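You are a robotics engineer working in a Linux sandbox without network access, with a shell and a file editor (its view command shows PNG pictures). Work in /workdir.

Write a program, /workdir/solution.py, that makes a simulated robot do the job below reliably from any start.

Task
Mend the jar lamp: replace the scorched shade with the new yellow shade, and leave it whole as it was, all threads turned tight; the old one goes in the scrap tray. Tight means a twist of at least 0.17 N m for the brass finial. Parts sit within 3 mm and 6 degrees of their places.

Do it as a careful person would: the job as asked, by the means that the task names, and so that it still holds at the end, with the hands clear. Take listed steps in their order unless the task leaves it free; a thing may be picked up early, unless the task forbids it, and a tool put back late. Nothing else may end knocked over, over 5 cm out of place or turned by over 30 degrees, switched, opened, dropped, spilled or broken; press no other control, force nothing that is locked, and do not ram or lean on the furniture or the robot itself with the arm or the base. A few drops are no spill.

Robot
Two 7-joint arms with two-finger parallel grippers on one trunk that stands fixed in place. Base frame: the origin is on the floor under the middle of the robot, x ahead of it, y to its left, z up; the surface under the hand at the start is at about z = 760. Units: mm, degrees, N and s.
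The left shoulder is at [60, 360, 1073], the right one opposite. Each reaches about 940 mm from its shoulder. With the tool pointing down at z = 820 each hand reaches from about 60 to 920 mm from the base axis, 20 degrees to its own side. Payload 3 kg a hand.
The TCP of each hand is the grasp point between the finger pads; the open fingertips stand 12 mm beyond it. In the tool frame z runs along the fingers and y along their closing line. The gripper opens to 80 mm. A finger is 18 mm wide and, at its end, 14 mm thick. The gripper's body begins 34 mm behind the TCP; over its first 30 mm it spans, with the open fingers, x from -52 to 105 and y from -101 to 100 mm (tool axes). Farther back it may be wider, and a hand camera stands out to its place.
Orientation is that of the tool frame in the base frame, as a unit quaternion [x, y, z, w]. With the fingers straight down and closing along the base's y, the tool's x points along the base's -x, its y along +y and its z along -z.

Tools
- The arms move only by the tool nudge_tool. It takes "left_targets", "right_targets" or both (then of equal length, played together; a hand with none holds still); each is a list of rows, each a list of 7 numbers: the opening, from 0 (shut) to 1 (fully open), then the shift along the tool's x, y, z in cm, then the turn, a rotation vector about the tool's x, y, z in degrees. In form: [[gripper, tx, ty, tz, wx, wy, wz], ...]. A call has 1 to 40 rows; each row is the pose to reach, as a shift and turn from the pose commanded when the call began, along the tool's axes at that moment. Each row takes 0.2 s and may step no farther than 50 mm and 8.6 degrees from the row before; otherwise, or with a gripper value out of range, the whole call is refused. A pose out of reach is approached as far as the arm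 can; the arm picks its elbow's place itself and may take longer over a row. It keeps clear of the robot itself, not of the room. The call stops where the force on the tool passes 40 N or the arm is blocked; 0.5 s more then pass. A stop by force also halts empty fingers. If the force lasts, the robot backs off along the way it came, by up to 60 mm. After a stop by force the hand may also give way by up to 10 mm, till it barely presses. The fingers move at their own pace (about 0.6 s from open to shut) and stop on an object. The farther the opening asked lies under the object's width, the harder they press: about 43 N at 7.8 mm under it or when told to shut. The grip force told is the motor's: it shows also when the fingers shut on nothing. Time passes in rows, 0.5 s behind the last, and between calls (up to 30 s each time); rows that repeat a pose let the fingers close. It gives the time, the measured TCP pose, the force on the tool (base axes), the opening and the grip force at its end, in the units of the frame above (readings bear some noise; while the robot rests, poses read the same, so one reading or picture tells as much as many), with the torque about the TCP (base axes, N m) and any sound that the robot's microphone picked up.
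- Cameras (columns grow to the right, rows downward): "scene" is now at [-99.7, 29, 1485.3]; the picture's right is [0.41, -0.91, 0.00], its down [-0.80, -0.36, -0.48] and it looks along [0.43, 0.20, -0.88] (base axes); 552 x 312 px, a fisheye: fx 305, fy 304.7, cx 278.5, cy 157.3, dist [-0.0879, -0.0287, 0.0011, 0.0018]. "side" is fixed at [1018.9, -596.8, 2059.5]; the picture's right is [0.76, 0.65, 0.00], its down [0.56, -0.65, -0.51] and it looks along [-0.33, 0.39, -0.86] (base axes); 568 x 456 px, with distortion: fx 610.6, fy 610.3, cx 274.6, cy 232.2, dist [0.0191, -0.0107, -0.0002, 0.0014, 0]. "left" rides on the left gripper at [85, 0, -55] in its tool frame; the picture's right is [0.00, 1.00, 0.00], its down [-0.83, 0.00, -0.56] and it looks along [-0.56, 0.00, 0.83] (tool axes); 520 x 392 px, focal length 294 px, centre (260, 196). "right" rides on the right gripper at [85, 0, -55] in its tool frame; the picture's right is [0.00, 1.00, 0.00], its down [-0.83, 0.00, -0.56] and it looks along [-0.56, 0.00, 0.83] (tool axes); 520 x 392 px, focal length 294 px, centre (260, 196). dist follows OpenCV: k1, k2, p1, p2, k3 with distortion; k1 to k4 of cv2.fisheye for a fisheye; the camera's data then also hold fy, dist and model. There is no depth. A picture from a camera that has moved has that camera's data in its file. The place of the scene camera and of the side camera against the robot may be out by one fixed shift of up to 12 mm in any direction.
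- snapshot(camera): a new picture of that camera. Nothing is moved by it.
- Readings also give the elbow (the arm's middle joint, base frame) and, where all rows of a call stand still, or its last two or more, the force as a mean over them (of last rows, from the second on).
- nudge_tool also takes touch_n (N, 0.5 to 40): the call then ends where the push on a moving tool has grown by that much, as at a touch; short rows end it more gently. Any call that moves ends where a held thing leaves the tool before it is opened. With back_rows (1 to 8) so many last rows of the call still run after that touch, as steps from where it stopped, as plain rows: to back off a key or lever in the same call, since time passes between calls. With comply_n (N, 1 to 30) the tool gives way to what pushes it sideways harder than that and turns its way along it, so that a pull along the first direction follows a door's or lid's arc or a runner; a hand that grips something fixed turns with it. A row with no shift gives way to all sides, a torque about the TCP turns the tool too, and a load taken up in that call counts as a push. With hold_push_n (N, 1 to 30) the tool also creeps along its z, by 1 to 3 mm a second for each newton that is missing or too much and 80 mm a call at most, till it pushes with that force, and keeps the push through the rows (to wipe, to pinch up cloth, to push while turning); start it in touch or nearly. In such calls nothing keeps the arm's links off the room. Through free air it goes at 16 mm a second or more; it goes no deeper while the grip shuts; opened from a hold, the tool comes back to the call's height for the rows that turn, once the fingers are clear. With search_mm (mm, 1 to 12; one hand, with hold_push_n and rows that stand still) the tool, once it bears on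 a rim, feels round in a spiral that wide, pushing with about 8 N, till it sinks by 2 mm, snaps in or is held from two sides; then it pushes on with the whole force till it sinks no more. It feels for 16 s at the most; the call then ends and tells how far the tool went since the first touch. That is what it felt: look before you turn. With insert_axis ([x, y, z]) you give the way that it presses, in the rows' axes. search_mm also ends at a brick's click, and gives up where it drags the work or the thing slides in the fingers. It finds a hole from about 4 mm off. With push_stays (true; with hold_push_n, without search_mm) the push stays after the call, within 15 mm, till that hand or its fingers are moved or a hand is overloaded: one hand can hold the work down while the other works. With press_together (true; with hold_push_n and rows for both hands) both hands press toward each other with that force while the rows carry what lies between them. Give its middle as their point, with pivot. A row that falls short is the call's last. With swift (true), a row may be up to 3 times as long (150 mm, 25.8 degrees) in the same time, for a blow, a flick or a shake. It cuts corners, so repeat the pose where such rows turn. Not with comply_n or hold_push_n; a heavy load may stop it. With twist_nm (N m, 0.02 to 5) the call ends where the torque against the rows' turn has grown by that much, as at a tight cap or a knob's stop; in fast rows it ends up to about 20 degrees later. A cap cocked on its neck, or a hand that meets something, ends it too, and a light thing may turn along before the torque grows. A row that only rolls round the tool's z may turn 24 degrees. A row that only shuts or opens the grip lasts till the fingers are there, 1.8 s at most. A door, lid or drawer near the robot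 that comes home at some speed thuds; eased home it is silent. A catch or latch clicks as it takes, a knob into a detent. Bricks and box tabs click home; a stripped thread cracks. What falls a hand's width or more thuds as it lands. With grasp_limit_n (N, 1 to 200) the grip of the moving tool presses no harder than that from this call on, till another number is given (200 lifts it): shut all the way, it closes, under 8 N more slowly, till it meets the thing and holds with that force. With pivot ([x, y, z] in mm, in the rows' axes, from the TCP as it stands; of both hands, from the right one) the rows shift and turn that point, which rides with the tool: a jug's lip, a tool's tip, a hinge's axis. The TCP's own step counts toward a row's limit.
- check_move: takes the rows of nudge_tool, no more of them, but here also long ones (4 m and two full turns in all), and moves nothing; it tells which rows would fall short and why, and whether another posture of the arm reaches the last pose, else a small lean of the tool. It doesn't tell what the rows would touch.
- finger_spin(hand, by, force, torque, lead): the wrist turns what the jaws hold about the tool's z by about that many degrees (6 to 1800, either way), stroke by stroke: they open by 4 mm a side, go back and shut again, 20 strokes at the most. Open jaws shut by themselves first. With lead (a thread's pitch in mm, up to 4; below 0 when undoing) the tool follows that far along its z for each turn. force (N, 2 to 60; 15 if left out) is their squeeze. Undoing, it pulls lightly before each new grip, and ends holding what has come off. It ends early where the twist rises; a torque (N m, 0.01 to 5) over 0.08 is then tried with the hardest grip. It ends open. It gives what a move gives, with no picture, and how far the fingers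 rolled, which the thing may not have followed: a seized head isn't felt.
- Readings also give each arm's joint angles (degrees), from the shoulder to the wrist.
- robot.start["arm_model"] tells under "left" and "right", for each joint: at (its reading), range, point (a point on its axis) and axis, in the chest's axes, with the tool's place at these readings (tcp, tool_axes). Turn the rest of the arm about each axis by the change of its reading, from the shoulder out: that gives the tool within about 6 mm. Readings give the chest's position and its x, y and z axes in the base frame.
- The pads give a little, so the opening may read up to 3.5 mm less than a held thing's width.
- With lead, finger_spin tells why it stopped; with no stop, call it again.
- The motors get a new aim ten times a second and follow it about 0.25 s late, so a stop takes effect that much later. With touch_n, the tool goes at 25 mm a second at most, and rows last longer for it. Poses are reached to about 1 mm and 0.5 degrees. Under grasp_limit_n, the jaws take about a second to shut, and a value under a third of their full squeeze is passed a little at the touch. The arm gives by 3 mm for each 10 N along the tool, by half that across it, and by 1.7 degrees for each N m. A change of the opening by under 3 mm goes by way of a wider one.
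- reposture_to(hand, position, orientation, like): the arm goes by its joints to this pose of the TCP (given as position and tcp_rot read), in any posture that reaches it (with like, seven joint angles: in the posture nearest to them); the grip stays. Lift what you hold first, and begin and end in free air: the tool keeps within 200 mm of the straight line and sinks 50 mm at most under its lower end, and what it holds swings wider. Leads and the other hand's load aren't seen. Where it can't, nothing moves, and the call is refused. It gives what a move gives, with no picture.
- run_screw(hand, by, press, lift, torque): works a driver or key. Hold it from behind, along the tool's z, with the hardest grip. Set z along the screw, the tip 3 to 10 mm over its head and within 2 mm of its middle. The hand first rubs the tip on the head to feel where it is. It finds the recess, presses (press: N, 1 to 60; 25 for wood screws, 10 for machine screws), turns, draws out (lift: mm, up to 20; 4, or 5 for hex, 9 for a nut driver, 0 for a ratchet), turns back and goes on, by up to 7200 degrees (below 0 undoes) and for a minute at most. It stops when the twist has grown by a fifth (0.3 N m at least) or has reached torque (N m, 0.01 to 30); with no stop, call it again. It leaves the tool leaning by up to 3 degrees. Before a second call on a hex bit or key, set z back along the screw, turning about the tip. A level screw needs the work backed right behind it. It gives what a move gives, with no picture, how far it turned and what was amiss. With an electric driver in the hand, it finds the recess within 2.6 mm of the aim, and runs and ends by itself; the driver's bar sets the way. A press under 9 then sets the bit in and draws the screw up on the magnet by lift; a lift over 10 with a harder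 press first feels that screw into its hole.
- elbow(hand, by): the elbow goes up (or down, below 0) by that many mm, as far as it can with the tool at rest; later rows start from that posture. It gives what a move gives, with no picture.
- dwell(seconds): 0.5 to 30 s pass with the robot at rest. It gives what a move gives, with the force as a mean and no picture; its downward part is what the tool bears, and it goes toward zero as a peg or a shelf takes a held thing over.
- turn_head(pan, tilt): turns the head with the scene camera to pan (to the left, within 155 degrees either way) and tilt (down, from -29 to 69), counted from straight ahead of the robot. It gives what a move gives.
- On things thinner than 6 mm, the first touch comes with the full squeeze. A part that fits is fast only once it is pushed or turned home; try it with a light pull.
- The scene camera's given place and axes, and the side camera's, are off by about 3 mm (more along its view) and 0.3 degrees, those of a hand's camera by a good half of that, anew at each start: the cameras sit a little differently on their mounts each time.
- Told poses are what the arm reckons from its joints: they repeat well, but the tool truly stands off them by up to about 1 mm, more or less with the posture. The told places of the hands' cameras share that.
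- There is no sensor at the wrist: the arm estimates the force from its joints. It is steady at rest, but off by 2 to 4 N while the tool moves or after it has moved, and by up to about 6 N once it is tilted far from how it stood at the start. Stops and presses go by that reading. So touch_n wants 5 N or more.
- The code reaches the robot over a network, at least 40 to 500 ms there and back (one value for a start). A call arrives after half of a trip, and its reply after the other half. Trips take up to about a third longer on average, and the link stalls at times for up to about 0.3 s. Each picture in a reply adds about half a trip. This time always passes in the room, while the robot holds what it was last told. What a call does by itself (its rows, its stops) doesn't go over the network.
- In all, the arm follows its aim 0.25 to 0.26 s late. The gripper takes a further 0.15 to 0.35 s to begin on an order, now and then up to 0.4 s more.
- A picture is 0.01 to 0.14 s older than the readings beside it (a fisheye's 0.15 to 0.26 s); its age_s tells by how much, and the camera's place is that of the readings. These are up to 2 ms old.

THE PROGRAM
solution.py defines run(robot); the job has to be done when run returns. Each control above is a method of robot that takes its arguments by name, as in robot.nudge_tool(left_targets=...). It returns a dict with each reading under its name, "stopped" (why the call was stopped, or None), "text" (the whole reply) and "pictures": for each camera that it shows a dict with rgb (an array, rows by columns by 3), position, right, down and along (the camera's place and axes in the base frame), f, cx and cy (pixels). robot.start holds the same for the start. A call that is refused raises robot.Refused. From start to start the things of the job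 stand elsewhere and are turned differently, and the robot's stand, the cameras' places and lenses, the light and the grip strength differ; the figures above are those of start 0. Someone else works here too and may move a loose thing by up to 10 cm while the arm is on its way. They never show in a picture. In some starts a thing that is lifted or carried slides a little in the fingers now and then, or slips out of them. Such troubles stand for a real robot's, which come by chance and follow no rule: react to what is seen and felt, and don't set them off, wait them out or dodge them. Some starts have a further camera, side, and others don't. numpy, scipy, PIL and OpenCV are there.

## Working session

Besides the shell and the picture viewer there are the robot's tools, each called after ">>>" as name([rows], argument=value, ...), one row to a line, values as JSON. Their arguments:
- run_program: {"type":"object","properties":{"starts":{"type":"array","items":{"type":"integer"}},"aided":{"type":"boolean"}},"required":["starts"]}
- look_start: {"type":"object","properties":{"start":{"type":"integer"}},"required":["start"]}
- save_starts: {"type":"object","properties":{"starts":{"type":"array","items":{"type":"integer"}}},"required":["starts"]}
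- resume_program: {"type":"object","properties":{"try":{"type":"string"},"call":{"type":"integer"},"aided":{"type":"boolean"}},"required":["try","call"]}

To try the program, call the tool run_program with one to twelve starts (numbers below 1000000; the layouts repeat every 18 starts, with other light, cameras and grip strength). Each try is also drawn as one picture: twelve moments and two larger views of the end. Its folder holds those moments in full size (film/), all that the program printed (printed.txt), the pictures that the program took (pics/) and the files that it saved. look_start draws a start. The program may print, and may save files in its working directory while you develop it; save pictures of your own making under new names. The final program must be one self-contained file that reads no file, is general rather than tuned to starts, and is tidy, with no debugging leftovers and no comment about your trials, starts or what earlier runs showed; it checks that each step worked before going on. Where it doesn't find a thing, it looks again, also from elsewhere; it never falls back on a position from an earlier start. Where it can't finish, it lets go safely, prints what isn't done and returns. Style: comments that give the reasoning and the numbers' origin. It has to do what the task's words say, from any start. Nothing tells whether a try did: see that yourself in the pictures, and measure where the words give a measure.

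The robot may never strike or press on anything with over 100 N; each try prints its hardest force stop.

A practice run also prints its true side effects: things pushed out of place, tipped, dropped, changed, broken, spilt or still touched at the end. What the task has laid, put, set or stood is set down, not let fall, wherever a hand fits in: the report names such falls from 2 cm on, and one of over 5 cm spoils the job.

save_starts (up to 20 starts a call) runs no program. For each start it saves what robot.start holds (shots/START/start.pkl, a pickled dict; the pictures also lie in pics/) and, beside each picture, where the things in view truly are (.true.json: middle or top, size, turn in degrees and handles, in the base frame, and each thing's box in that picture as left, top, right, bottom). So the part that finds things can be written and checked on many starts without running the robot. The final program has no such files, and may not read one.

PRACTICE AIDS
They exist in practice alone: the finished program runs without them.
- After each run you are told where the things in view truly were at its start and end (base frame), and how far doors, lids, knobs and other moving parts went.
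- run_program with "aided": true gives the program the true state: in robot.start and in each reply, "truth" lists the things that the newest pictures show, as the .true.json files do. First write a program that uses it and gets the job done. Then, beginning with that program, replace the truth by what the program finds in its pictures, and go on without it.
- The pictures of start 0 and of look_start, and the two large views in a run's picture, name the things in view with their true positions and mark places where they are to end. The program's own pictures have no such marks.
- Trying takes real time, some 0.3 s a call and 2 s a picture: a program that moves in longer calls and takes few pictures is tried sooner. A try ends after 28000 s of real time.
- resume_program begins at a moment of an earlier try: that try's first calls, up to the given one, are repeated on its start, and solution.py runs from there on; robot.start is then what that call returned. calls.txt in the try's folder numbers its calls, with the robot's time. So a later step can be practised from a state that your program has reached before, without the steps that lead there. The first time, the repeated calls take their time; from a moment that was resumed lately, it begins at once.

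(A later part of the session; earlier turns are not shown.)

```bash
cd /workdir && cat src/b_vision.py
```

```text
# ---- Outlines: what a part's edges are, seen from an eye given in the part's own frame.
# Each gives points on the edges and the edges' directions there.

def circle(radius, z, count):
    angles = np.arange(count) * 2 * np.pi / count
    cos, sin = np.cos(angles), np.sin(angles)
    return np.c_[radius * cos, radius * sin, np.full(count, z)], np.c_[-sin, cos, 0 * cos]


def lathe(profile, lift=0.0):
    return np.vstack([circle(radius, z + lift, 36)[0] for radius, z in profile])


def joined(*outlines):
    return tuple(np.vstack(part) for part in zip(*outlines))


def only(outline, keep):
    return outline[0][keep], outline[1][keep]


def wire_edges(line, radius, eye):
    """Both edges of a round wire along the line."""
    points, tangents = line
    aside = unit(np.cross(tangents, points - eye)) * radius
    return joined((points + aside, tangents), (points - aside, tangents))


class Silhouette:
    """The common outline of some convex pieces. Edges of brass on brass are too faint to use."""

    def __init__(self, pieces, eye):
        self.eye = eye
        ahead = unit(pieces[0].mean(0) - eye)
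        across = unit(np.cross(ahead, np.eye(3)[np.abs(ahead).argmin()]))
        self.axes = np.array([across, np.cross(ahead, across), ahead])
        self.loops = [piece[cv2.convexHull(self.flat(piece), returnPoints=False)[:, 0]]
                      for piece in pieces]

    def flat(self, points):
        local = (points - self.eye) @ self.axes.T
        return (1000 * local[:, :2] / np.maximum(local[:, 2:], 1)).astype(np.float32)

    def covers(self, points, but=None):
        spots = self.flat(points)
        covered = np.zeros(len(points), bool)
        for loop in self.loops:
            if loop is not but:
                corners = self.flat(loop)
                sides, to = np.roll(corners, -1, 0) - corners, spots[:, None] - corners
                covered |= (sides[:, 0] * to[..., 1] > sides[:, 1] * to[..., 0]).all(1)
        return covered

    def edges(self, spacing):
        found = []
        for loop in self.loops:
            sides = np.roll(loop, -1, 0) - loop
            lengths = np.linalg.norm(np.cross(sides, self.axes[2]), axis=1)
            ends = np.cumsum(lengths)
            marks = np.arange(spacing / 2, ends[-1], spacing)
            i = np.searchsorted(ends, marks)
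            points = loop[i] + sides[i] * (1 - (ends[i] - marks) / lengths[i])[:, None]
            found.append(only((points, unit(sides[i])), ~self.covers(points, but=loop)))
        return joined(*found)


FINIAL_PIECES = [lathe(HEAD_PROFILE), lathe(NECK_PROFILE)]
LAMP_TOP_PIECES = [lathe([(HUB_RADIUS, 0), (HUB_RADIUS, -SADDLE_THICKNESS)]),
                   lathe([(STUD_RADIUS, 0), (STUD_RADIUS, STUD_HEIGHT - 1),
                          (STUD_RADIUS - 1, STUD_HEIGHT)])]
HUB_PIECE = lathe([(HUB_RADIUS, HUB_TOP), (HUB_RADIUS, HUB_BOTTOM)])
RIM_LINE = circle(SHADE_RADIUS - RIM_WIRE, -RIM_WIRE, 96)


def spoke_lines():
    hub, rim = (np.array([radius, 0, z]) for radius, z in SPOKE_ENDS)
    points = hub + np.linspace(0.08, 0.9, 20)[:, None] * (rim - hub)
    tangents = np.tile(unit(rim - hub), (len(points), 1))
    return joined(*[(points @ about_z(a).T, tangents @ about_z(a).T) for a in (0, 120, 240)])


SPOKE_LINES = spoke_lines()


def finial_outline(eye):
    """Frame: the middle of its base, z up its axis."""
    return Silhouette(FINIAL_PIECES, eye).edges(1.0)


def saddle_outline(eye):
    """Frame: the foot of the stud."""
    return Silhouette(LAMP_TOP_PIECES, eye).edges(1.0)


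def shade_outline(eye, on_lamp=False, gap=None):
    """Frame: the middle of its top, z up, x along a spoke. gap: from the hub up to the finial."""
    pieces = [HUB_PIECE]
    if on_lamp:
        pieces += [piece + HUB_BOTTOM * UP for piece in LAMP_TOP_PIECES]
    if gap is not None:
        pieces += [piece + (HUB_TOP + gap) * UP for piece in FINIAL_PIECES]
    middle = Silhouette(pieces, eye)
    spokes = wire_edges(SPOKE_LINES, SPOKE_WIRE, eye)
    parts = [wire_edges(RIM_LINE, RIM_WIRE, eye), middle.edges(1.5),
             only(spokes, ~middle.covers(spokes[0]))]
    if not on_lamp:
        parts.append(circle(HUB_HOLE, HUB_TOP, 12))
    # The lower rim shows from inside, through the top, and from outside where it faces the eye.
    low = circle(SHADE_RADIUS - RIM_WIRE, RIM_WIRE - SHADE_HEIGHT, 72)
    points, tangents = wire_edges(low, RIM_WIRE, eye)
    inner = apart(points, 0 * UP) < SHADE_RADIUS - RIM_WIRE
    at_top = points + (eye - points) * points[:, 2:] / (points[:, 2:] - eye[2])
    through_top = (apart(at_top, 0 * UP) < SHADE_RADIUS - 7) & ~middle.covers(points)
    facing = ((eye - points)[:, :2] * points[:, :2]).sum(1) > 7 * SHADE_RADIUS
    parts.append(only((points, tangents), np.where(inner, through_top, facing)))
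    return joined(*parts)


def tray_lines(half, count):
    """The straight stretches of a square, without the tray's round corners."""
    along = np.linspace(-0.8, 0.8, count) * TRAY_HALF
    points = np.c_[np.full(count, half), along, 0 * along]
    tangents = np.tile([0.0, 1.0, 0.0], (count, 1))
    return joined(*[(points @ about_z(a).T, tangents @ about_z(a).T) for a in range(0, 360, 90)])


TRAY_PIECE = np.vstack([tray_lines(TRAY_HALF, 2)[0],
                        tray_lines(TRAY_HALF, 2)[0] - TRAY_HEIGHT * UP])


def tray_outline(eye):
    """Frame: the middle of its rim."""
    return joined(Silhouette([TRAY_PIECE], eye).edges(5.0), tray_lines(TRAY_HALF - TRAY_WALL, 20))


# ---- Pictures

class View:
    """One picture of a hand camera, with what is needed to hold outlines against it."""

    def __init__(self, picture, eye, in_the_way):
        self.eye = eye
        self.axes = np.array([picture['right'], picture['down'], picture['along']], float)
        self.focal = picture['f']
        self.centre = np.array([picture['cx'], picture['cy']]) - 0.5    # pixels count from 0
        # Logarithms make an edge as strong in shadow as in the sun; 12 levels tame the grain.
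        rgb = cv2.GaussianBlur(np.asarray(picture['rgb'], np.float32), (0, 0), 0.6)
        red, green, blue = np.moveaxis(np.log(rgb + 12), 2, 0)
        self.light, self.yellow, self.red = (red + green + blue) / 3, green - blue, red - green
        self.colour = np.dstack([self.light, self.yellow, self.red])
        # Brass has a yellow of 0.7 to 1.3, wood of 0.2 to 0.5 with as much red, the floor no red.
        self.brass = np.clip(np.minimum(self.yellow - 0.35, self.yellow - self.red - 0.1) / 0.3,
                             0, 1) * (self.red > -0.05)
        self.wood = (self.red > 0.14) & (self.red < 0.65) & (self.yellow < 0.7) & (self.light < 5.1)
        self.pale = (abs(self.yellow - 0.1) < 0.22) & (abs(self.red - 0.05) < 0.17) & (self.light > 3.9)
        self.grey = (abs(self.yellow - 0.05) < 0.15) & (abs(self.red) < 0.2) & (self.light > 3.7)
        self.blue = (self.red < -0.12) & (self.yellow < 0.05)
        self.dark = self.light < 3.9
        self.clear = np.zeros(self.light.shape, np.float32)
        self.clear[3:-3, 3:-3] = 1
        for piece in in_the_way:
            corners = np.clip(self.project(piece), -5000, 5000).round().astype(np.int32)
            cv2.fillConvexPoly(self.clear, cv2.convexHull(corners), 0)
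        self._gradients = {}

    def project(self, points):
        local = (points - self.eye) @ self.axes.T
        return local[..., :2] / np.maximum(local[..., 2:], 1) * self.focal + self.centre

    def on_plane(self, pixels, z):
        rays = np.c_[(pixels - self.centre) / self.focal, np.ones(len(pixels))] @ self.axes
        return self.eye + rays * ((z - self.eye[2]) / np.minimum(rays[:, 2], -1e-3))[:, None]

    def pixels_per_mm(self, point):
        return self.focal / max(np.linalg.norm(point - self.eye), 1)

    @staticmethod
    def sample(image, pixels):
        """Interpolated values of the image; zero outside it."""
        flat = pixels.reshape(-1, 2).astype(np.float32)
        rows = np.pad(flat, ((0, 1024 - len(flat) % 1024), (0, 0))).reshape(-1, 1024, 2)
        values = cv2.remap(image.astype(np.float32, copy=False), rows, None, cv2.INTER_LINEAR)
        return values.reshape(-1, *image.shape[2:])[:len(flat)].reshape(
            pixels.shape[:-1] + image.shape[2:])

    def sees(self, points):
        return self.sample(self.clear, self.project(points)) > 0.5

    def mean(self, image, points):
        """The image's mean over those of the points that are in sight."""
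        seen = self.sees(points)
        return (self.sample(image, self.project(points)) * seen).sum(-1) / (seen.sum(-1) + 1e-6)

    def normals(self, points, tangents):
        pixels = self.project(points)
        along = unit(self.project(points + 0.1 * tangents) - pixels)
        return pixels, np.stack([-along[..., 1], along[..., 0]], -1)

    def edge_score(self, points, tangents, blur):
        """From 0 to 1: how well edges in the picture run along the outline (on the last axis)."""
        if blur not in self._gradients:
            down, right = np.gradient(cv2.GaussianBlur(self.colour, (0, 0), blur), axis=(0, 1))
            products = [(a * b).sum(2) for a, b in ((right, right), (right, down), (down, down))]
            self._gradients[blur] = np.dstack(products + [self.clear]) * self.clear[..., None]
        pixels, normals = self.normals(points, tangents)
        xx, xy, yy, seen = np.moveaxis(self.sample(self._gradients[blur], pixels), -1, 0)
        nx, ny = normals[..., 0], normals[..., 1]
        across = np.maximum(xx * nx * nx + 2 * xy * nx * ny + yy * ny * ny, 0)
        # Grain and edges that merely cross the outline change along it as well, and so drop out.
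        edge = np.maximum(np.sqrt(across) - 1.5 * np.sqrt(np.maximum(xx + yy - across, 0)), 0)
        edge *= np.hypot(1, blur)
        # An outline that is more than half out of sight can't earn the full score.
        return (edge / (edge + 0.04)).sum(-1) / np.maximum(seen.sum(-1), seen.shape[-1] / 2)

    def nearest_edges(self, pixels, normals, span):
        """How far along each normal the best edge within span pixels lies, and its weight."""
        steps = np.arange(-span - 1, span + 1.01, 0.5)
        beside = np.array([-1.2, 0, 1.2])[:, None] * (normals[:, None, None, ::-1] * [1, -1])
        spots = pixels[:, None, None] + steps[:, None, None] * normals[:, None, None] + beside
        profile = self.sample(self.colour, spots).mean(2)
        slope = np.linalg.norm(profile[:, 2:] - profile[:, :-2], axis=2)
        before, here, after, steps = slope[:, :-2], slope[:, 1:-1], slope[:, 2:], steps[2:-2]
        merit = here * (here >= before) * (here > after) * np.exp(-0.5 * (steps / span / 0.6) ** 2)
        best = np.arange(len(pixels)), merit.argmax(1)
        a, b, c = before[best], here[best], after[best]
        offsets = steps[best[1]] + 0.25 * (a - c) / np.minimum(a - 2 * b + c, -1e-6)
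        weights = b * b / (b * b + 0.05 ** 2) * (merit[best] > 0) * self.sample(self.clear, pixels)
        return np.where(weights > 0, offsets, 0), weights

    def outline(self, shape, pose):
        points, tangents = shape(pose.inverse().place(self.eye))
        return pose.place(points), tangents @ pose.R.T

    def score(self, shape, pose):
        return float(self.edge_score(*self.outline(shape, pose), 0.6))

    def slide(self, shape, pose, shifts, blur):
        """The pose, moved by the one of the shifts that lays the outline best on the edges."""
        points, tangents = self.outline(shape, pose)
        scores = self.edge_score(points + shifts[:, None], tangents, blur)
        return pose.shifted(shifts[scores.argmax()])

    def fit(self, shape, pose, slack, spans=(3, 2, 2, 1.5, 1.5)):
        """Robust least squares onto the edges. slack: how far the pose may be off in x, y, z
        (mm) and about them (degrees)."""
        start, prior = pose, 1 / np.square(slack)
        for span in spans:
            points, tangents = self.outline(shape, pose)
            pixels, normals = self.normals(points, tangents)
            offsets, weights = self.nearest_edges(pixels, normals, span)
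            motions = [*np.eye(3), *(np.radians(np.cross(a, points - pose.p)) for a in np.eye(3))]
            slopes = np.stack([((self.project(points + motion / 100) - pixels) * normals).sum(1)
                               for motion in motions], 1) * 100
            gone = np.r_[pose.p - start.p, turn_vector(pose.R @ start.R.T)]
            step = np.zeros(6)
            for _ in range(4):
                trust = weights / (1 + ((offsets - slopes @ step) / (0.35 * span)) ** 2)
                step = np.linalg.solve(slopes.T @ (slopes * trust[:, None]) + np.diag(prior),
                                       slopes.T @ (trust * offsets) - prior * gone)
            pose = Pose(pose.p + step[:3], turn(step[3:]) @ pose.R)
        return pose

    def lattice(self, z, step):
        """The points of a level grid over the work area that are in sight."""
        points = square_grid(800, step, [z]) + [600, 0, 0]
        points = points[np.abs(points[:, 0] - 650) < 400]
        return points[self.sees(points)]


def peaks(points, scores, spacing, count):
    """Indices of the best scores whose points lie at least spacing apart."""
    scores, found = np.array(scores, float), []
    while len(found) < count and len(scores) and scores.max() > 0:
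        found.append(scores.argmax())
        scores[np.linalg.norm(points - points[found[-1]], axis=1) < spacing] = 0
    return found


def lattice_scores(view, places, line, blur):
    """The edge score of an outline at each of the places, in batches that bound the memory."""
    batches = np.array_split(places, len(places) // 4000 + 1)
    return np.concatenate([view.edge_score(line[0] + batch[:, None], line[1], blur)
                           for batch in batches])


def blur_for(view, point):
    """A blur that lets an edge be 2.5 mm off at that point."""
    return float(np.clip(np.round(2.5 * view.pixels_per_mm(point)), 1, 4))


# ---- Finding the parts. Each finder gives (evidence, pose) pairs. Real parts have an evidence of
# 0.6 and more, clutter and shadows one of 0.45 at the most.

SURE = 0.52
LIKELY = 0.38                               # enough for a part that is found just where it was
FREE = (9, 9, 9, 3, 3, 9)                   # slack of a fit in all six ways
LEVEL = (9, 9, 9, 0.01, 0.01, 9)            # ... of a thing that is known to stand level
RESTING = (9, 9, 0.05, 0.01, 0.01, 9)       # ... and whose height is known as well


def sure(found):
    return sorted((pair for pair in found if pair[0] > SURE), key=lambda pair: -pair[0])


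def shade_evidence(view, shape, pose):
    # Rim and spokes must both be there: a bowl has no spokes, the harp has no rim.
    weaker = min(view.score(partial(wire_edges, line, wire), pose)
                 for line, wire in ((RIM_LINE, RIM_WIRE), (SPOKE_LINES, SPOKE_WIRE)))
    # The hub's colour counts little, as it glints white in the sun. The lining is always pale.
    hub = view.mean(view.brass, pose.place(circle(8, HUB_TOP, 12)[0]))
    wall = lathe([(SHADE_RADIUS - 3, z) for z in (-10, -25, -40)])
    eye = pose.inverse().place(view.eye)
    at_top = wall + (eye - wall) * wall[:, 2:] / (wall[:, 2:] - eye[2])
    lining = view.mean(view.pale, pose.place(wall[apart(at_top, 0 * UP) < SHADE_RADIUS - 8]))
    return (view.score(shape, pose) + weaker) / 2 + 0.1 * hub - 0.5 * max(0.75 - lining, 0)


def wall_yellowness(view, pose):
    """The share of a shade's outside that is yellow: a third and more of the new one's."""
    wall = lathe([(SHADE_RADIUS, z) for z in (-20, -45, -70)])
    eye = pose.inverse().place(view.eye)
    facing = wall[:, :2] @ eye[:2] > SHADE_RADIUS ** 2
    return view.mean(view.brass, pose.place(wall[facing]))


def settle_shade(view, guess, shape, slack=FREE):
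    """The shade that lies within a few mm and degrees of the guess."""
    pose = view.slide(shape, guess, square_grid(4, 1, range(-8, 9, 2)), blur_for(view, guess.p) / 2)
    pose = view.fit(shape, view.fit(shape, pose, slack, (5, 4, 3)), slack)
    return shade_evidence(view, shape, pose), pose


def best_spoke_yaw(view, pose):
    turns = [Pose(pose.p, pose.R @ about_z(angle)) for angle in np.arange(-60, 60, 2.0)]
    spokes = partial(wire_edges, SPOKE_LINES, SPOKE_WIRE)
    blur = blur_for(view, pose.p) / 2
    return max(turns, key=lambda turned: view.edge_score(*view.outline(spokes, turned), blur)
               + view.mean(view.brass, turned.place(SPOKE_LINES[0])))


def find_shades(view, z, shape):
    """Upright shades whose top is about at that height: first the rim, then the spokes."""
    places = view.lattice(z, 4)
    rim = joined(circle(SHADE_RADIUS, -RIM_WIRE, 20), circle(SHADE_RADIUS - 2 * RIM_WIRE, 0, 21))
    middle = view.on_plane(view.centre[None], z)[0]
    found = []
    for i in peaks(places, lattice_scores(view, places, rim, blur_for(view, middle)), 12, 6):
        pose = view.fit(partial(wire_edges, RIM_LINE, RIM_WIRE), upright(places[i]), LEVEL,
                        (6, 4, 3))
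        evidence, pose = settle_shade(view, best_spoke_yaw(view, pose), shape, LEVEL)
        # A circle of another size fits only at a wrong height; 8 mm are the camera's own error.
        found.append((evidence - 0.01 * max(abs(pose.p[2] - z) - 8, 0), pose))
    return found


def find_tray(view):
    """Squares of the tray's size that are grey in the corners, which a shade leaves free."""
    places = view.lattice(TABLE + TRAY_HEIGHT, 6)
    places = places[view.mean(view.grey, places[:, None] + circle(88, 0, 16)[0]) > 0.3]
    squares = []
    for yaw in range(0, 90, 5):
        line = [part @ about_z(yaw).T for part in tray_lines(TRAY_HALF - TRAY_WALL / 2, 8)]
        scores = lattice_scores(view, places, line, 1.5)
        squares += [(scores[i], upright(places[i], yaw)) for i in peaks(places, scores, 20, 2)]
    found = []
    for _, pose in sorted(squares, key=lambda pair: -pair[0])[:8]:
        pose = view.slide(tray_outline, pose, square_grid(21, 3), 1.0)
        pose = view.fit(tray_outline, pose, (9, 9, 2, 0.01, 0.01, 9), (5, 4, 3, 2))
        inside = view.mean(view.grey, pose.place(tray_lines(TRAY_HALF - 14, 2)[0]))
        outside = view.mean(view.grey, pose.place(tray_lines(TRAY_HALF + 14, 5)[0]))
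        whole = view.sees(pose.place(tray_lines(TRAY_HALF, 5)[0])).mean()
        found.append((view.score(tray_outline, pose) - 0.5 * max(0.7 - inside, 0)
                      - 0.5 * max(outside - 0.4, 0) - max(0.7 - whole, 0), pose))
    return found


def brass_spots(view, z, count):
    """Places at that height with the most brass around them, and less of it farther out."""
    places = view.lattice(z, 4)
    inner, outer = (view.mean(view.brass, places[:, None] + circle(radius, 0, 8)[0])
                    for radius in (7, 26))
    return places[peaks(places, inner - outer - 0.15, 20, count)]


def settle_saddle(view, guess, within):
    """The lamp's bare top within so many mm of the guess."""
    pose = view.slide(saddle_outline, guess, square_grid(within, 1), blur_for(view, guess.p) / 2)
    pose = view.fit(saddle_outline, pose, RESTING)
    # The blue jar lies straight under it, and shows around the bulb.
    jar = at_height(pose.p, TABLE + JAR_MIDDLE + 25) + lathe([(30, 0), (42, -10)])
    return view.score(saddle_outline, pose) - max(0.25 - view.mean(view.blue, jar), 0), pose


def find_saddle(view):
    return [settle_saddle(view, upright(spot), 8) for spot in brass_spots(view, SADDLE, 6)]


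def finial_evidence(view, pose):
    """It is brass within its outline, and what lies just outside is not."""
    middle = pose.place(20 * UP)
    points = view.outline(finial_outline, pose)[0]
    inside, outside = (view.mean(view.brass, middle + scale * (points - middle))
                       for scale in (0.65, 1.4))
    return view.score(finial_outline, pose) - 0.6 * max(0.6 - inside + outside, 0)


def settle_finial(view, guess, within, slack=RESTING):
    pose = view.slide(finial_outline, guess, square_grid(within, 1), blur_for(view, guess.p) / 2)
    pose = view.fit(finial_outline, pose, slack)
    return finial_evidence(view, pose), pose


def find_finial_on_stud(view, shade):
    """The finial's pose over that shade's hub; None if it isn't there."""
    seated = shade @ upright(HUB_TOP * UP)
    pose = view.slide(finial_outline, seated, np.arange(-1, 14, 0.5)[:, None] * UP, 1.0)
    pose = view.fit(finial_outline, pose, (0.5, 0.5, 9, 0.01, 0.01, 0.01))
    return pose if finial_evidence(view, pose) > 0.3 else None


def find_finial(view, floor):
    """The finial on a floor of that height, standing or lying."""
    found = []
    for spot in brass_spots(view, floor + 18, 5):
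        guesses = [upright(at_height(spot, floor))]
        for yaw in range(0, 360, 20):
            lying = Pose(at_height(spot, floor + HEAD_WIDTH / 2), about_z(yaw) @ turn([0, 90, 0]))
            guesses.append(Pose(lying.place(-20 * UP), lying.R))
        found += [settle_finial(view, guess, 10) for guess in guesses]
    return found


class TableMap:
    """Where bare table top has been seen, on a grid."""
    STEP = 5.0

    def __init__(self):
        xs, ys = np.arange(250, 1050, self.STEP), np.arange(-800, 800, self.STEP)
        self.cells = np.stack(np.meshgrid(xs, ys, [TABLE], indexing='ij'), -1)[:, :, 0]
        self.wood = np.zeros(self.cells.shape[:2], bool)
        self.shadow = self.wood.copy()

    def add(self, view):
        pixels, seen = view.project(self.cells), view.sees(self.cells)
        self.wood |= seen & (view.sample(view.wood, pixels) > 0.5)
        self.shadow |= seen & (view.sample(view.dark, pixels) > 0.5)

    def room(self):
        """For each cell, the distance to the nearest thing or to the table's edge."""
        # The top is the hull of the broad wooden patches, without the legs that show below it.
        broad = cv2.morphologyEx(self.wood.astype(np.uint8), cv2.MORPH_OPEN, np.ones((11, 11)))
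        top = np.zeros_like(broad)
        if broad.any():
            cv2.fillConvexPoly(top, cv2.convexHull(cv2.findNonZero(broad)), 1)
        free = cv2.medianBlur(top & (self.wood | self.shadow), 3)
        return cv2.distanceTransform(np.pad(free, 1), cv2.DIST_L2, 5)[1:-1, 1:-1] * self.STEP
```

```bash
cd /workdir && cat src/c_arm.py; cat src/z_debug.py
```

```text
# ---- The arms. A hand's frame is the tool's, turned so that z points back from the fingertips
# and x the way its camera looks: with the fingers straight down, its pose is simply upright.

FLIP = np.diag([-1.0, 1.0, -1.0])
CAMERA_MOUNT = np.array([-85.0, 0.0, 55.0])
FULL_OPENING = 80.0
# From the arm model: the wrist's centre lies 207 mm over the TCP and 88 mm nearer the shoulder,
# and gets 719 mm from it at full stretch. The last joint turns 164 degrees either way.
WRIST_UP, WRIST_BACK, STRETCH, WRIST_RANGE = 207.0, 88.0, 717.0, 155.0
TOUCH = 6.0                         # N; the force reading wanders by up to 4 N on the move


def box(xs, ys, zs):
    return np.array(list(product(xs, ys, zs)), float)


def finger_pieces(width):
    """Both fingers as convex pieces: the pad's end, and the wider part behind it."""
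    pieces = []
    for side in (-1, 1):
        def section(half, inner, outer, z):
            return box((-half, half), side * (width / 2 + np.array([inner, outer])), [z])
        pieces += [np.vstack([section(10, 0, 15, -9), section(10, 0, 15, 10)]),
                   np.vstack([section(10, 4, 15, 8), section(12, 14, 30, 36)])]
    return pieces


class Hand:
    def __init__(self, robot, side, readings):
        self.robot, self.side, self.readings = robot, side, readings
        self.outward = 1 if side == 'left' else -1
        self.shoulder = np.array([60.0, 360.0 * self.outward, 1073.0])
        self.opening = FULL_OPENING
        self.mount, self.calibrated = CAMERA_MOUNT, False
        self.load = self.held = None        # the part that it carries, and its pose in the hand
        self.idle = np.zeros(4)             # what force and twist read with no load

    def read(self, name):
        return self.readings[f'{self.side}_{name}']

    @property
    def pose(self):
        return Pose(np.array(self.read('position'), float),
                    Rotation.from_quat(self.read('tcp_rot')).as_matrix() @ FLIP)

    @property
    def width(self):
        return self.read('gripper_width')

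    @property
    def strain(self):
        """The force on the hand and, last, the twist about the vertical."""
        return np.array([*self.read('force'), self.read('torque')[2]]) - self.idle

    # -- Reach

    def bearing(self, p):
        return heading(p - self.shoulder)

    def wrist(self, pose):
        """The last joint's angle from the middle of its range, at that pose."""
        return wrap(pose.yaw - self.bearing(pose.p) + 45 * self.outward)

    def above(self, p, wrist):
        """The upright pose at p with the last joint at that angle."""
        return upright(p, wrist + self.bearing(p) - 45 * self.outward)

    def wrist_centre(self, pose):
        shoulder = pose.inverse().place(self.shoulder)
        return pose.place(WRIST_UP * UP + WRIST_BACK * unit(at_height(shoulder, 0)))

    def to_spare(self, pose):
        """How much farther out the hand could be, in that attitude and at that height."""
        arm = self.wrist_centre(pose) - self.shoulder
        return np.sqrt(max(STRETCH ** 2 - arm[2] ** 2, 0)) - np.hypot(*arm[:2])

    def reaches(self, pose, short=0.0):
        return self.to_spare(pose) >= -short and abs(self.wrist(pose)) <= WRIST_RANGE

    def nearest(self, pose):
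        """The pose, drawn toward the shoulder as far as the reach demands."""
        outward = unit(at_height(pose.p - self.shoulder, 0))
        return pose.shifted(min(self.to_spare(pose), 0) * outward)

    # -- Moves. Each gives the reason why the robot stopped it, or None.

    def call(self, control, **arguments):
        try:
            self.readings.update(control(**arguments))
        except self.robot.Refused as refusal:
            raise Setback(f'a call was refused: {refusal}') from None
        # A spoke keeps the fingers 3 mm apart; on nothing they shut all the way.
        if self.load and self.width < 1.2:
            name, self.load = self.load.name, None
            raise Setback(f'the {name} has left the fingers')
        return self.readings['stopped']

    def rows(self, steps):
        """steps: (shift, turn vector) pairs in the hand's frame, from where it is now."""
        return {f'{self.side}_targets': [[self.opening / FULL_OPENING, *(FLIP @ shift / 10).tolist(),
                                          *(FLIP @ angle).tolist()] for shift, angle in steps]}

    def nudge(self, steps, **options):
        return self.call(self.robot.nudge_tool, **self.rows(steps), **options)

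    def path(self, goal, pace):
        """Poses on a straight line, pace mm apart; the wrist turns the way its range allows."""
        start = self.pose
        sweep = (self.wrist(goal) + self.bearing(goal.p)
                 - self.wrist(start) - self.bearing(start.p))
        lean = turn_vector(start.R.T @ about_z(-sweep) @ goal.R)
        count = 1 + int(max(np.linalg.norm(goal.p - start.p) / pace,
                            (abs(sweep) + np.linalg.norm(lean)) / 7.5))
        return [Pose(start.p + share * (goal.p - start.p),
                     about_z(share * sweep) @ start.R @ turn(share * lean))
                for share in np.arange(1, count + 1) / count]

    def steps_to(self, poses):
        steps = [self.pose.inverse() @ pose for pose in poses]
        return [(step.p, turn_vector(step.R)) for step in steps]

    def can_go(self, goal):
        """Asks the robot: a hand that leans far meets limits that reaches() doesn't know."""
        rows = self.rows(self.steps_to(self.path(goal, 40.0)[::-3][::-1]))
        return 'fall short' not in self.robot.check_move(**rows)['text']

    def move(self, goal, pace=40.0, **options):
        path = self.path(goal, pace)
        for first in range(0, len(path), 22):       # 22 rows stay under half a turn
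            stopped = self.nudge(self.steps_to(path[first:first + 22]), **options)
            if stopped:
                return stopped
        return None

    def roll(self, angle, pace=23.0, after_lift=0.0, **options):
        """About its own z, pace degrees a row; counter-clockwise seen from above."""
        angles = np.linspace(0, angle, 1 + int(np.ceil(abs(angle) / pace)))[0 if after_lift else 1:]
        return self.nudge([(after_lift * UP, part * UP) for part in angles], **options)

    def stay(self, rows=1, **options):
        return self.nudge([(0 * UP, 0 * UP)] * rows, **options)

    def rest(self, seconds=0.5):
        self.call(self.robot.dwell, seconds=seconds)

    def set_fingers(self, opening):
        if abs(opening - self.opening) > 1 or self.width < opening - 2:
            self.opening = opening
            self.stay()

    def tare(self):
        """The readings are off by a part that goes with the posture (up to 0.25 N m) and one that
        is new after every move (about 0.07 N m). The mean over some moves finds the first."""
        samples = []
        for _ in range(10):
            self.roll(-1)
            samples.append(self.strain)
        self.idle = self.idle + np.mean(samples, 0)

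    def bear_down(self, angle=0.0):
        """Rolls by a small angle while it pushes what it grips onto the table, to keep that from
        turning along. Half of the grip force is as much as the pads carry besides a twist.
        A force from the side would rock a tall thing onto its edge, where it turns easily;
        so the hand gives way to that, by a little less than the arm's 0.15 mm a newton."""
        aside = self.pose.R.T @ at_height(0.1 * self.strain, 0)
        self.nudge([(aside, share * angle * UP) for share in (1 / 3, 2 / 3, 1)], push_stays=True,
                   hold_push_n=float(np.clip(self.read('grip_force') / 2, 8, 18)))

    def ease_off(self):
        """Ends a push, which would else drive the hand down as the fingers open."""
        self.stay(3, hold_push_n=2)

    # -- Moves that must go through

    def go(self, goal, pace=40.0):
        """Through free air."""
        stopped = self.move(self.nearest(goal), pace)
        if stopped:
            raise Setback(f'the {self.side} hand was stopped: {stopped}')

    def go_exactly(self, goal, pace=15.0):
        """A move lands up to 1 mm off, differently each time; a poor landing is tried again."""
        for _ in range(3):
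            self.go(goal, pace)
            if np.linalg.norm(self.nearest(goal).p - self.pose.p) < 0.8:
                break

    def rise(self, z, pace=25.0):
        if self.pose.p[2] < z - 2:
            self.go(Pose(at_height(self.pose.p, z), self.pose.R), pace)

    def feel_toward(self, goal, pace=5.0):
        """Slowly toward the goal, until something is touched; gives the distance that is left.
        A stop is believed only if a second go gets no farther, as the reading has stray jumps."""
        goal, left = self.nearest(goal), np.inf
        for _ in range(5):
            stopped = self.move(goal, pace, touch_n=TOUCH)
            before, left = left, np.linalg.norm(goal.p - self.pose.p)
            if not stopped or left < 4 or before - left < 4:
                break
        return left

    # -- Its camera

    def look(self):
        self.rest()         # the arm goes on settling for a moment after a move
        pose = self.pose
        picture = self.robot.snapshot(camera=self.side)['pictures'][self.side]
        return View(picture, pose.place(self.mount),
                    [pose.place(piece) for piece in finger_pieces(self.width)])

    def correct_mount(self, hand_poses, sightings, true_z):
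        """The camera sits some mm off its stated place. That error turns with the hand while
        a thing stays put, so sightings of one point from several sides tell the two apart."""
        design = np.vstack([np.c_[np.eye(2), -pose.R[:2, :2]] for pose in hand_poses])
        seen = np.array(sightings)
        solution = np.linalg.lstsq(design, seen[:, :2].ravel(), rcond=None)[0]
        if np.abs(design @ solution - seen[:, :2].ravel()).max() > 1.0:
            raise Setback('the shade did not stay put while the camera was checked on it')
        self.mount = self.mount + [*solution[2:], true_z - seen[:, 2].mean()]
        self.calibrated = True
        return at_height(solution, true_z)


# ======== development hook (not part of the final program)
import pickle as _pk, traceback as _tb, sys as _sys, time as _time
_LOG = open('log.txt', 'w'); _T = {}; _ST = {'n': 0, 't': 0}
def _log(*a):
    _LOG.write(f"[{_ST['t']:6.1f}] " + ' '.join(str(x) for x in a) + '\n'); _LOG.flush()
def _r(v, n=1): return '(' + ','.join(f'{x:.{n}f}' for x in v) + ')'
def _ps(p): return f'{_r(p.p)} yaw {p.yaw:.1f} tilt {p.tilt:.1f}'
def _truth(rep):
    t = rep.get('truth')
    if t:
        for th in (t['things'] if isinstance(t, dict) else t):
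            if 'centre' in th and 'peg' not in th['name']:
                key = (th['centre'], th.get('yaw'), th.get('tilt'))
                if _T.get(th['name'], {}).get('key') != key:
                    _log('      TRUTH', th['name'], key)
                _T[th['name']] = dict(th, key=key)
class _Robot:
    def __init__(s, r): s._r = r; s.start = r.start; s.Refused = r.Refused; s.calls = 0
    def __getattr__(s, name):
        f = getattr(s._r, name)
        def g(**kw):
            rep = f(**kw); s.calls += 1
            _ST['t'] = rep.get('time', _ST['t'])
            if name == 'nudge_tool':
                h = 'left' if 'left_targets' in kw else 'right'; _ST['h'] = h
                rows = kw[h + '_targets']; P = Pose(np.array(rep[h + '_position']), Rotation.from_quat(rep[h + '_tcp_rot']).as_matrix() @ FLIP)
                extra = [l for l in rep['text'].split('\n') if l and not l.startswith(('left', 'right', 'chest', 'head', 'time'))]
                _log(f'#{s.calls}', h[0], len(rows), 'rows', _r(rows[-1]), {k: (round(v, 2) if isinstance(v, float) else v) for k, v in kw.items() if 'targets' not in k} or '', '->', _ps(P), 'F', _r(rep[h + '_force']), 'Tz', rep[h + '_torque'][2], 'w', rep[h + '_gripper_width'], rep[h + '_grip_force'], 'j7', rep[h + '_joint angles'][6], extra or '')
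            elif name == 'dwell' and kw['seconds'] > 0.6:
                h = _ST['h']; _log(f'#{s.calls} dwell F', _r(rep[h + '_force']), 'T', _r(rep[h + '_torque'], 2))
            elif name == 'snapshot':
                _log(f'#{s.calls} snapshot', kw['camera'], 'view', _ST['n'])
            _truth(rep)
            return rep
        return g
_look = Hand.look
def _dlook(self):
    v = _look(self)
    _pk.dump({'eye': v.eye, 'hand': tuple(self.pose), 'width': self.width, 'side': self.side, 'truth': dict(_T), 'pic': _ST['pic']}, open(f"view_{_ST['n']:03d}.pkl", 'wb'))
    _ST['n'] += 1
    return v
Hand.look = _dlook
_vinit = View.__init__
def _dinit(self, picture, eye, in_the_way): _ST['pic'] = picture; _vinit(self, picture, eye, in_the_way)
View.__init__ = _dinit
def _wrap_fn(name):
    f = globals()[name]
    def g(*a, **k):
        _ST['d'] = _ST.get('d', 0) + 1; t0 = _time.process_time()
        try: out = f(*a, **k)
        finally: _ST['d'] -= 1
        if _ST['d'] == 0:
            if isinstance(out, list): txt = ' | '.join(f'{e:.2f} {_ps(p)}' for e, p in sorted(out, key=lambda q: -q[0])[:3])
            elif isinstance(out, Pose): txt = _ps(out)
            elif isinstance(out, tuple): txt = f'{out[0]:.2f} {_ps(out[1])}'
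            else: txt = out
            _log('   ', name, txt, f'({_time.process_time() - t0:.1f}s)')
        return out
    globals()[name] = g
for _n in [n for n in list(globals()) if n.startswith(('find_', 'settle_')) or n in ('finial_gap', 'rim_yellowness')]: _wrap_fn(_n)
def _wrap_m(cls, name):
    f = getattr(cls, name)
    def g(self, *a, **k):
        _log('>>', name, *[getattr(x, 'side', getattr(x, 'name', '')) for x in a])
        try: out = f(self, *a, **k)
        except (Setback, GiveUp) as e:
            _log('!!', name, type(e).__name__, e); raise
        if name == 'correct_mount': _log('    mount', _r(self.mount - CAMERA_MOUNT, 2))
        if name == 'tare': _log('    idle', _r(self.idle, 2))
        if name == 'tighten': _log('    reached', out)
        if name == 'free_spot': _log('    spot', _r(out))
        if name == 'see_held_shade': _log('    held', _ps(a[0].held))
        return out
    setattr(cls, name, g)
_wrap_m(Hand, 'correct_mount'); _wrap_m(Hand, 'tare')
for _n, _f in list(vars(Job).items()):
    if callable(_f) and not _n.startswith(('_', 'is_')) and _n not in ('park', 'travel', 'nearest_hand', 'overviews', 'standing_things', 'clearance', 'shape_at', 'shade_grips', 'shade_goals', 'head_grip', 'see_stud', 'lamp_push', 'twist', 'persist', 'look_down', 'plan_carry', 'finial_grips', 'finial_rests', 'best_in_reach', 'lookouts'):
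        _wrap_m(Job, _n)
_run = run
def run(robot):
    r = _Robot(robot); _truth(robot.start)
    try: _run(r)
    except Exception: _log(_tb.format_exc()); raise
    finally: print('calls', r.calls, 'views', _ST['n'], 't', _ST['t'])
```

```bash
cd /workdir && sed -n 1,360p src/d_job.py
```

```text
# ---- The job

TRAVEL = ON_LAMP + 80.0             # TCP height at which fingers and a finial clear the lamp
CARRY = ON_LAMP + 105.0             # ... and at which a shade's lower rim does
SPOKE_GRIP = np.array([45.0, 0.0, -5.0])    # in a shade's frame; a finger's width clear of the rim
SPOKE_OPENING, FINIAL_OPENING = 24.0, 40.0
HEAD_GRIP = 25.0                    # TCP over the finial's base: the pads cover its flats
HARP_PLAY = 28.0                    # a lifted shade may go this far aside and not touch the harp
STROKE = 270.0
BACK_OFF = 11.0                     # how far the arm gives under the hardest push used here
TIGHT = 0.17
TWIST_MARGIN = 0.08                 # twice the error of a mean of four readings
STIFF = 0.13                        # a single reading over this is seldom a mere error
GAP_ERROR = 1.7                     # seen at a slant, the hub's play on the stud passes for a gap

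GRIPPER_POINTS = np.vstack([box(np.linspace(-105, 52, 9), np.linspace(-101, 101, 11), [34, 64]),
                            box([-105], [-30, 0, 30], [90]), lathe([(55, 110), (60, 160), (60, 220)])])
WRIST_POINTS = lathe([(0, -65), (46, -46), (65, 0)])


@dataclass(eq=False)
class Part:
    name: str
    pose: Pose = None               # where it was last seen


class Job:
    def __init__(self, robot):
        readings = dict(robot.start)
        self.hands = [Hand(robot, side, readings) for side in ('left', 'right')]
        self.old, self.new = Part('scorched shade'), Part('yellow shade')
        self.finial = Part('finial')
        self.lamp = None            # the pose of a shade that is seated on it
        self.gap = 0.0              # between hub and finial; None while the finial is off
        self.spoke_yaw = None       # how the old shade's spokes stood
        self.tray = None
        self.table = TableMap()

    # -- Getting about

    def park(self, hand):
        home = upright([420, 400 * hand.outward, 1200])
        if np.linalg.norm(hand.pose.p - home.p) > 20:
            hand.rise(TRAVEL)
            hand.go(home)

    def travel(self, hand, goal, pace=40.0):
        """Over everything to the goal, with the other hand out of the way."""
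        self.park(next(other for other in self.hands if other is not hand))
        level = CARRY if hand.load in (self.old, self.new) else TRAVEL
        if apart(hand.pose.p, goal.p) > 25:
            hand.rise(level)
            hand.go(Pose(at_height(goal.p, max(goal.p[2], level)), goal.R), pace)
        hand.rise(min(goal.p[2], level))
        hand.go(goal, pace)

    def nearest_hand(self, p):
        return min(self.hands, key=lambda hand: apart(p, hand.shoulder))

    def look_down(self, hand, p, z):
        """A look with the TCP at height z, in which the place p is well in sight."""
        yaw = hand.pose.yaw
        if abs(hand.wrist(upright(p, yaw))) > 135:
            yaw = hand.bearing(p)
        # The clear part of the picture is about 25 degrees ahead of straight down.
        ahead = max((z + CAMERA_MOUNT[2] - p[2]) * 0.47 + CAMERA_MOUNT[0], 0)
        self.travel(hand, upright(at_height(p, z) - about_z(yaw) @ [ahead, 0, 0], yaw))
        return hand.look()

    def overviews(self, rounds=3):
        """Views of the whole table, from other sides each round."""
        for x, y, yaw in ((450, 210, 0), (520, 330, -30), (420, 200, 30))[:rounds]:
            for hand in self.hands:
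                hand.rise(TRAVEL)
                hand.go(upright([x, y * hand.outward, 1270], yaw * hand.outward))
                view = hand.look()
                self.table.add(view)
                yield view

    def standing_things(self, but=None):
        """(place, radius, top) of upright cylinders that hold the lamp and the shades."""
        things = [(self.lamp.p, JAR_RADIUS, ON_LAMP - SHADE_HEIGHT),
                  (self.lamp.p, HARP_RADIUS, SADDLE + STUD_HEIGHT)]
        return things + [(shade.pose.p, SHADE_RADIUS, shade.pose.p[2])
                         for shade in (self.old, self.new) if shade is not but]

    def clearance(self, hand, grip, opening, but=None):
        """How far the hand at that pose keeps from the things that are known; below 0 also
        where it would touch the table."""
        tips = box((-9, 9), (-opening / 2 - 14, opening / 2 + 14), [-12])
        points = np.vstack([grip.place(np.vstack([GRIPPER_POINTS, tips, *finger_pieces(opening)])),
                            hand.wrist_centre(grip) + WRIST_POINTS])
        gaps = [np.maximum(apart(points, p) - radius, points[:, 2] - top)
                for p, radius, top in self.standing_things(but)]
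        in_tray = self.tray.inverse().place(points)
        gaps.append(np.maximum(abs(abs(in_tray[:, :2]).max(1) - TRAY_HALF) - TRAY_WALL,
                               in_tray[:, 2]))
        return np.min(gaps) if points[:, 2].min() > TABLE + 2 else -1.0

    def free_spot(self, part, hands, near, avoid=()):
        """A bare place on the table for the part, which those hands reach."""
        cells, room = self.table.cells.reshape(-1, 3), self.table.room().ravel()
        from_tray = abs(self.tray.inverse().place(cells)[:, :2]).max(1) - TRAY_HALF
        from_tall = np.min([apart(cells, p) - radius
                            for p, radius, _ in self.standing_things(part)], 0)
        room = np.min([room, from_tray, from_tall, *(apart(cells, p) - 30 for p in avoid)], 0)
        if part is self.finial:
            # The gripper's body, 146 mm to its corners, comes down lower than a shade is tall.
            room, needed = np.minimum(room, np.minimum(from_tall, apart(cells, self.lamp.p)
                                                       - SHADE_RADIUS) - 90), 35
        else:
            room, needed = np.minimum(room, apart(cells, self.finial.pose.p) - 30), SHADE_RADIUS + 5
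        merit = np.minimum(room, needed + 35) - 0.05 * apart(cells, near)
        for hand in hands:
            merit[apart(cells, hand.shoulder) > 750] = -np.inf
        best = merit.argmax()
        if room[best] < needed or merit[best] == -np.inf:
            raise Setback(f'there is no room on the table for the {part.name}')
        return cells[best]

    # -- Finding things

    def survey(self):
        on_lamp, on_table, trays = [], [], []
        for count, view in enumerate(self.overviews(), 1):
            on_lamp += find_shades(view, ON_LAMP, partial(shade_outline, on_lamp=True, gap=0))
            on_table += [(evidence + wall_yellowness(view, pose), pose)
                         for evidence, pose in sure(find_shades(view, ON_TABLE, shade_outline))]
            trays += find_tray(view)
            if count % 2 == 0 and sure(on_lamp) and sure(on_table) and sure(trays):
                self.lamp = self.old.pose = sure(on_lamp)[0][1]
                self.new.pose, self.tray = sure(on_table)[0][1], sure(trays)[0][1]
                self.finial.pose, self.spoke_yaw = self.lamp.shifted(HUB_TOP * UP), self.lamp.yaw
                return
        raise Setback('the lamp, the yellow shade and the tray were not all in sight')

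    def is_seated(self, shade):
        return (apart(shade.pose.p, self.lamp.p) < 3 and abs(shade.pose.p[2] - ON_LAMP) < 3
                and shade.pose.tilt < 4)

    def shape_at(self, z):
        if z > ON_LAMP - 10:
            return partial(shade_outline, on_lamp=True, gap=self.gap)
        return shade_outline

    def spot_shade(self, view, shade):
        """Looks for the shade in the view: first where it was, then wherever it can stand."""
        def searches():
            yield [settle_shade(view, shade.pose, self.shape_at(shade.pose.p[2]))]
            for z in sorted((ON_LAMP, ON_TABLE), key=lambda z: abs(z - shade.pose.p[2])):
                yield find_shades(view, z, self.shape_at(z))

        other = self.new if shade is self.old else self.old
        for found in searches():
            for _, pose in sure(found):
                if apart(pose.p, other.pose.p) > 110:       # two shades can't stand closer
                    shade.pose = upright(pose.p, pose.yaw) if pose.tilt < 2 else pose
                    return True
        return False

    def search_shade(self, hand, shade):
        views = chain((self.look_down(hand, shade.pose.p, z) for z in (1120,)), self.overviews())
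        if not any(self.spot_shade(view, shade) for view in views):
            raise Setback(f'the {shade.name} is nowhere in sight')

    def calibrate(self, hand, shade):
        """Three looks all round a shade that stands at a known height."""
        true_z = min((ON_LAMP, ON_TABLE, IN_TRAY), key=lambda z: abs(z - shade.pose.p[2]))
        if true_z != ON_LAMP:
            true_z = IN_TRAY if self.is_in_tray(shade.pose.p, 0) else ON_TABLE
        place, first = hand.pose.p, 120 * np.sign(hand.wrist(hand.pose) or 1)
        poses, sightings = [], []
        for wrist in (first, 0, -first):
            hand.go(hand.above(place, wrist))
            view = hand.look()
            evidence, pose = settle_shade(view, upright(shade.pose.p, shade.pose.yaw),
                                          self.shape_at(true_z), LEVEL)
            if evidence < SURE:
                raise Setback(f'the {shade.name} is no longer where it was')
            poses.append(hand.pose)
            sightings.append(pose.p)
        shade.pose = upright(hand.correct_mount(poses, sightings, true_z), pose.yaw)

    def inspect(self, hand, shade):
        """Fixes the shade's pose from close above it."""
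        for _ in range(4):
            expected = shade.pose
            view = self.look_down(hand, expected.p, expected.p[2] + 60)
            if not self.spot_shade(view, shade):
                self.search_shade(hand, shade)
            elif np.linalg.norm(shade.pose.p - expected.p) < 25:
                if not hand.calibrated and shade.pose.tilt < 2:
                    self.calibrate(hand, shade)
                    view = hand.look()
                if shade.pose.tilt < 2 and abs(shade.pose.p[2] - ON_LAMP) < 3:
                    self.lamp = upright(shade.pose.p, shade.pose.yaw)
                    self.see_stud(view)
                return
        raise Setback(f'the {shade.name} could not be seen from close by')

    def is_in_tray(self, p, radius):
        return abs(self.tray.inverse().place(p)[:2]).max() < TRAY_HALF - TRAY_WALL - radius

    def inspect_tray(self):
        hand = self.nearest_hand(self.tray.p)
        views = chain((self.look_down(hand, self.tray.p, z) for z in (1080,)), self.overviews())
        for view in views:
            found = sure(find_tray(view))
            if found:
                self.tray = found[0][1]
                return
        raise Setback('the tray is nowhere in sight')

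    def inspect_bare_lamp(self, hand):
        for z in (SADDLE + 90, SADDLE + 170):
            view = self.look_down(hand, self.lamp.p, z)
            guess = upright(at_height(self.lamp.p, SADDLE))
            found = sure([settle_saddle(view, guess, 10)]) or sure(find_saddle(view))
            if found:
                self.lamp = upright(at_height(found[0][1].p, ON_LAMP), self.lamp.yaw)
                return
        raise Setback("the lamp's bare stud is not in sight")

    def spot_finial(self, view, within):
        """Looks for the loose finial in the view, within so many mm of where it was."""
        floor = TABLE + TRAY_FLOOR * self.is_in_tray(self.finial.pose.p, 0)
        hubs = [self.lamp.p, self.old.pose.p, self.new.pose.p]
        for _, pose in sure(find_finial(view, floor)):
            # The hub of a shade is brass, too, and of the same size.
            pixel = view.project(pose.place(20 * UP))
            if (apart(pose.p, self.finial.pose.p) < within
                    and all(apart(view.project(hub + HUB_TOP * UP), pixel) > 15 for hub in hubs)):
                self.finial.pose = pose
                return True
        return False

    # -- Shades

    def shade_grips(self, shade, hand):
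        """(merit, grip in the shade's frame) for every way that this hand can take a spoke."""
        for spoke, outside in product((0, 120, 240), (0, 180)):
            grip = upright(about_z(spoke) @ SPOKE_GRIP, spoke + outside)
            pose = shade.pose @ grip
            lifted = Pose(at_height(pose.p, CARRY), pose.R)
            clearance = self.clearance(hand, pose, SPOKE_OPENING, but=shade)
            if hand.reaches(pose.shifted(20 * UP)) and hand.reaches(lifted, HARP_PLAY) and clearance > 3:
                # With the camera over the hub, rather than outside the rim, the hub is in sight.
                yield (min(clearance, 30) + min(hand.to_spare(pose), 40) / 2 - outside / 3
                       - max(abs(hand.wrist(pose)) - 130, 0)), grip

    def shade_goals(self, hand, grip, top, yaw=None):
        """(merit, pose) for the ways to stand a shade with its top there, spokes at yaw if given."""
        for angle in range(0, 360, 15):
            goal = upright(top, angle + (yaw or 0))
            pose = goal @ grip
            lifted = Pose(at_height(pose.p, CARRY), pose.R)
            if hand.reaches(pose.shifted(22 * UP)) and hand.reaches(lifted, HARP_PLAY):
                yield (min(hand.to_spare(lifted), 20) - abs(hand.wrist(pose)) / 20
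                       + 25 * (yaw is not None and angle % 120 == 0)), goal

    def plan_carry(self, shade, top, yaw=None, hands=None):
        """The best (hand, grip, goal) to bring the shade's top there; None if there is none."""
        plans = [(grip_merit + goal_merit, hand, grip, goal)
                 for hand in hands or self.hands
                 for grip_merit, grip in self.shade_grips(shade, hand)
                 for goal_merit, goal in self.shade_goals(hand, grip, top, yaw)]
        return max(plans, key=lambda plan: plan[0])[1:] if plans else None

    def see_held_shade(self, hand):
        """Measures how the shade hangs in the fingers, and gives the view."""
        view, shade = hand.look(), hand.load
        evidence, shade.pose = settle_shade(view, hand.pose @ hand.held, shade_outline,
                                            (9, 9, 9, 9, 9, 9))
        if evidence < LIKELY:
            raise Setback(f'the {shade.name} is not in the hand as it should be')
        hand.held = hand.pose.inverse() @ shade.pose
        return view

    def pick_shade(self, hand, shade, grip):
        hand.set_fingers(SPOKE_OPENING)
        self.travel(hand, (shade.pose @ grip).shifted(45 * UP))
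        expected = shade.pose
        if not self.spot_shade(hand.look(), shade) or apart(shade.pose.p, expected.p) > 6:
            raise Setback(f'the {shade.name} has been moved')
        hand.go((shade.pose @ grip).shifted(22 * UP))
        if hand.feel_toward(shade.pose @ grip) > 4:
            raise Setback(f'the fingers met something over the {shade.name}')
        hand.set_fingers(0)
        if not 1.2 < hand.width < 8:
            raise Setback(f'the fingers missed the spoke of the {shade.name}')
        hand.load, hand.held = shade, hand.pose.inverse() @ shade.pose
        hand.rise(hand.pose.p[2] + 20, pace=5)      # straight up, until the hub is off the stud
        hand.rise(CARRY)
        self.see_held_shade(hand)

    def release(self, hand, opening):
        hand.load = None
        hand.set_fingers(opening)
        hand.go(hand.pose @ upright(45 * UP), pace=15)

    def lower_shade(self, hand, goal):
        """The last few mm, by feel; lets go only of a shade that is seen to stand at the goal."""
        shade = hand.load
        hand.feel_toward(goal.shifted(-1 * UP) @ hand.held.inverse(), pace=3)
        self.see_held_shade(hand)
        if abs(shade.pose.p[2] - goal.p[2]) > 3 or shade.pose.tilt > 5:
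            raise Setback(f'the {shade.name} did not come down onto its place')
        self.release(hand, SPOKE_OPENING)

    def stand_shade(self, hand, goal):
        self.travel(hand, goal.shifted(55 * UP) @ hand.held.inverse(), pace=25)
        self.see_held_shade(hand)
        self.lower_shade(hand, goal)

    def seat_shade(self, hand, goal):
        """Hub over stud. From 60 mm up, the camera sees the saddle past the hub's edge."""
        self.travel(hand, Pose(at_height(goal.p, CARRY + 5), goal.R) @ hand.held.inverse(), pace=25)
        if hand.feel_toward(goal.shifted(62 * UP) @ hand.held.inverse()) > 8:
            raise Setback('the shade met something on its way over the harp')
        view = self.see_held_shade(hand)
        evidence, saddle = settle_saddle(view, upright(at_height(goal.p, SADDLE)), 8)
        if evidence < LIKELY:
            raise Setback('the stud is not in sight through the shade')
        self.lamp = upright(at_height(saddle.p, ON_LAMP), self.lamp.yaw)
        goal = Pose(self.lamp.p, goal.R)
        hand.go_exactly(goal.shifted((STUD_HEIGHT + 5) * UP) @ hand.held.inverse())
        self.lower_shade(hand, goal)

    def fetch_shade(self, shade, top, yaw=None):
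        """Takes the shade up in a way that lets its top be brought there; gives (hand, goal).
        Where no hand reaches both places, one hands it to the other by way of the table."""
        for _ in range(2):
            plan = self.plan_carry(shade, top, yaw)
            hand = plan[0] if plan else self.nearest_hand(shade.pose.p)
            self.inspect(hand, shade)
            direct = self.plan_carry(shade, top, yaw, [hand])
            if not direct and plan:
                continue
            plan = direct or self.plan_carry(
                shade, at_height(self.free_spot(shade, self.hands, top), ON_TABLE), hands=[hand])
            if not plan:
                break
            self.pick_shade(hand, shade, plan[1])
            if direct:
                return hand, plan[2]
            self.stand_shade(hand, plan[2])
        raise Setback(f'the {shade.name} is out of reach')

    def scrap_old_shade(self):
        self.inspect_tray()
        if self.is_in_tray(self.old.pose.p, 0):
            self.inspect(self.nearest_hand(self.tray.p), self.old)
        if not self.is_scrapped():
            self.stand_shade(*self.fetch_shade(self.old, at_height(self.tray.p, IN_TRAY)))
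            self.inspect(self.nearest_hand(self.tray.p), self.old)
            if not self.is_scrapped():
                raise Setback('the scorched shade does not stand in the tray')
```

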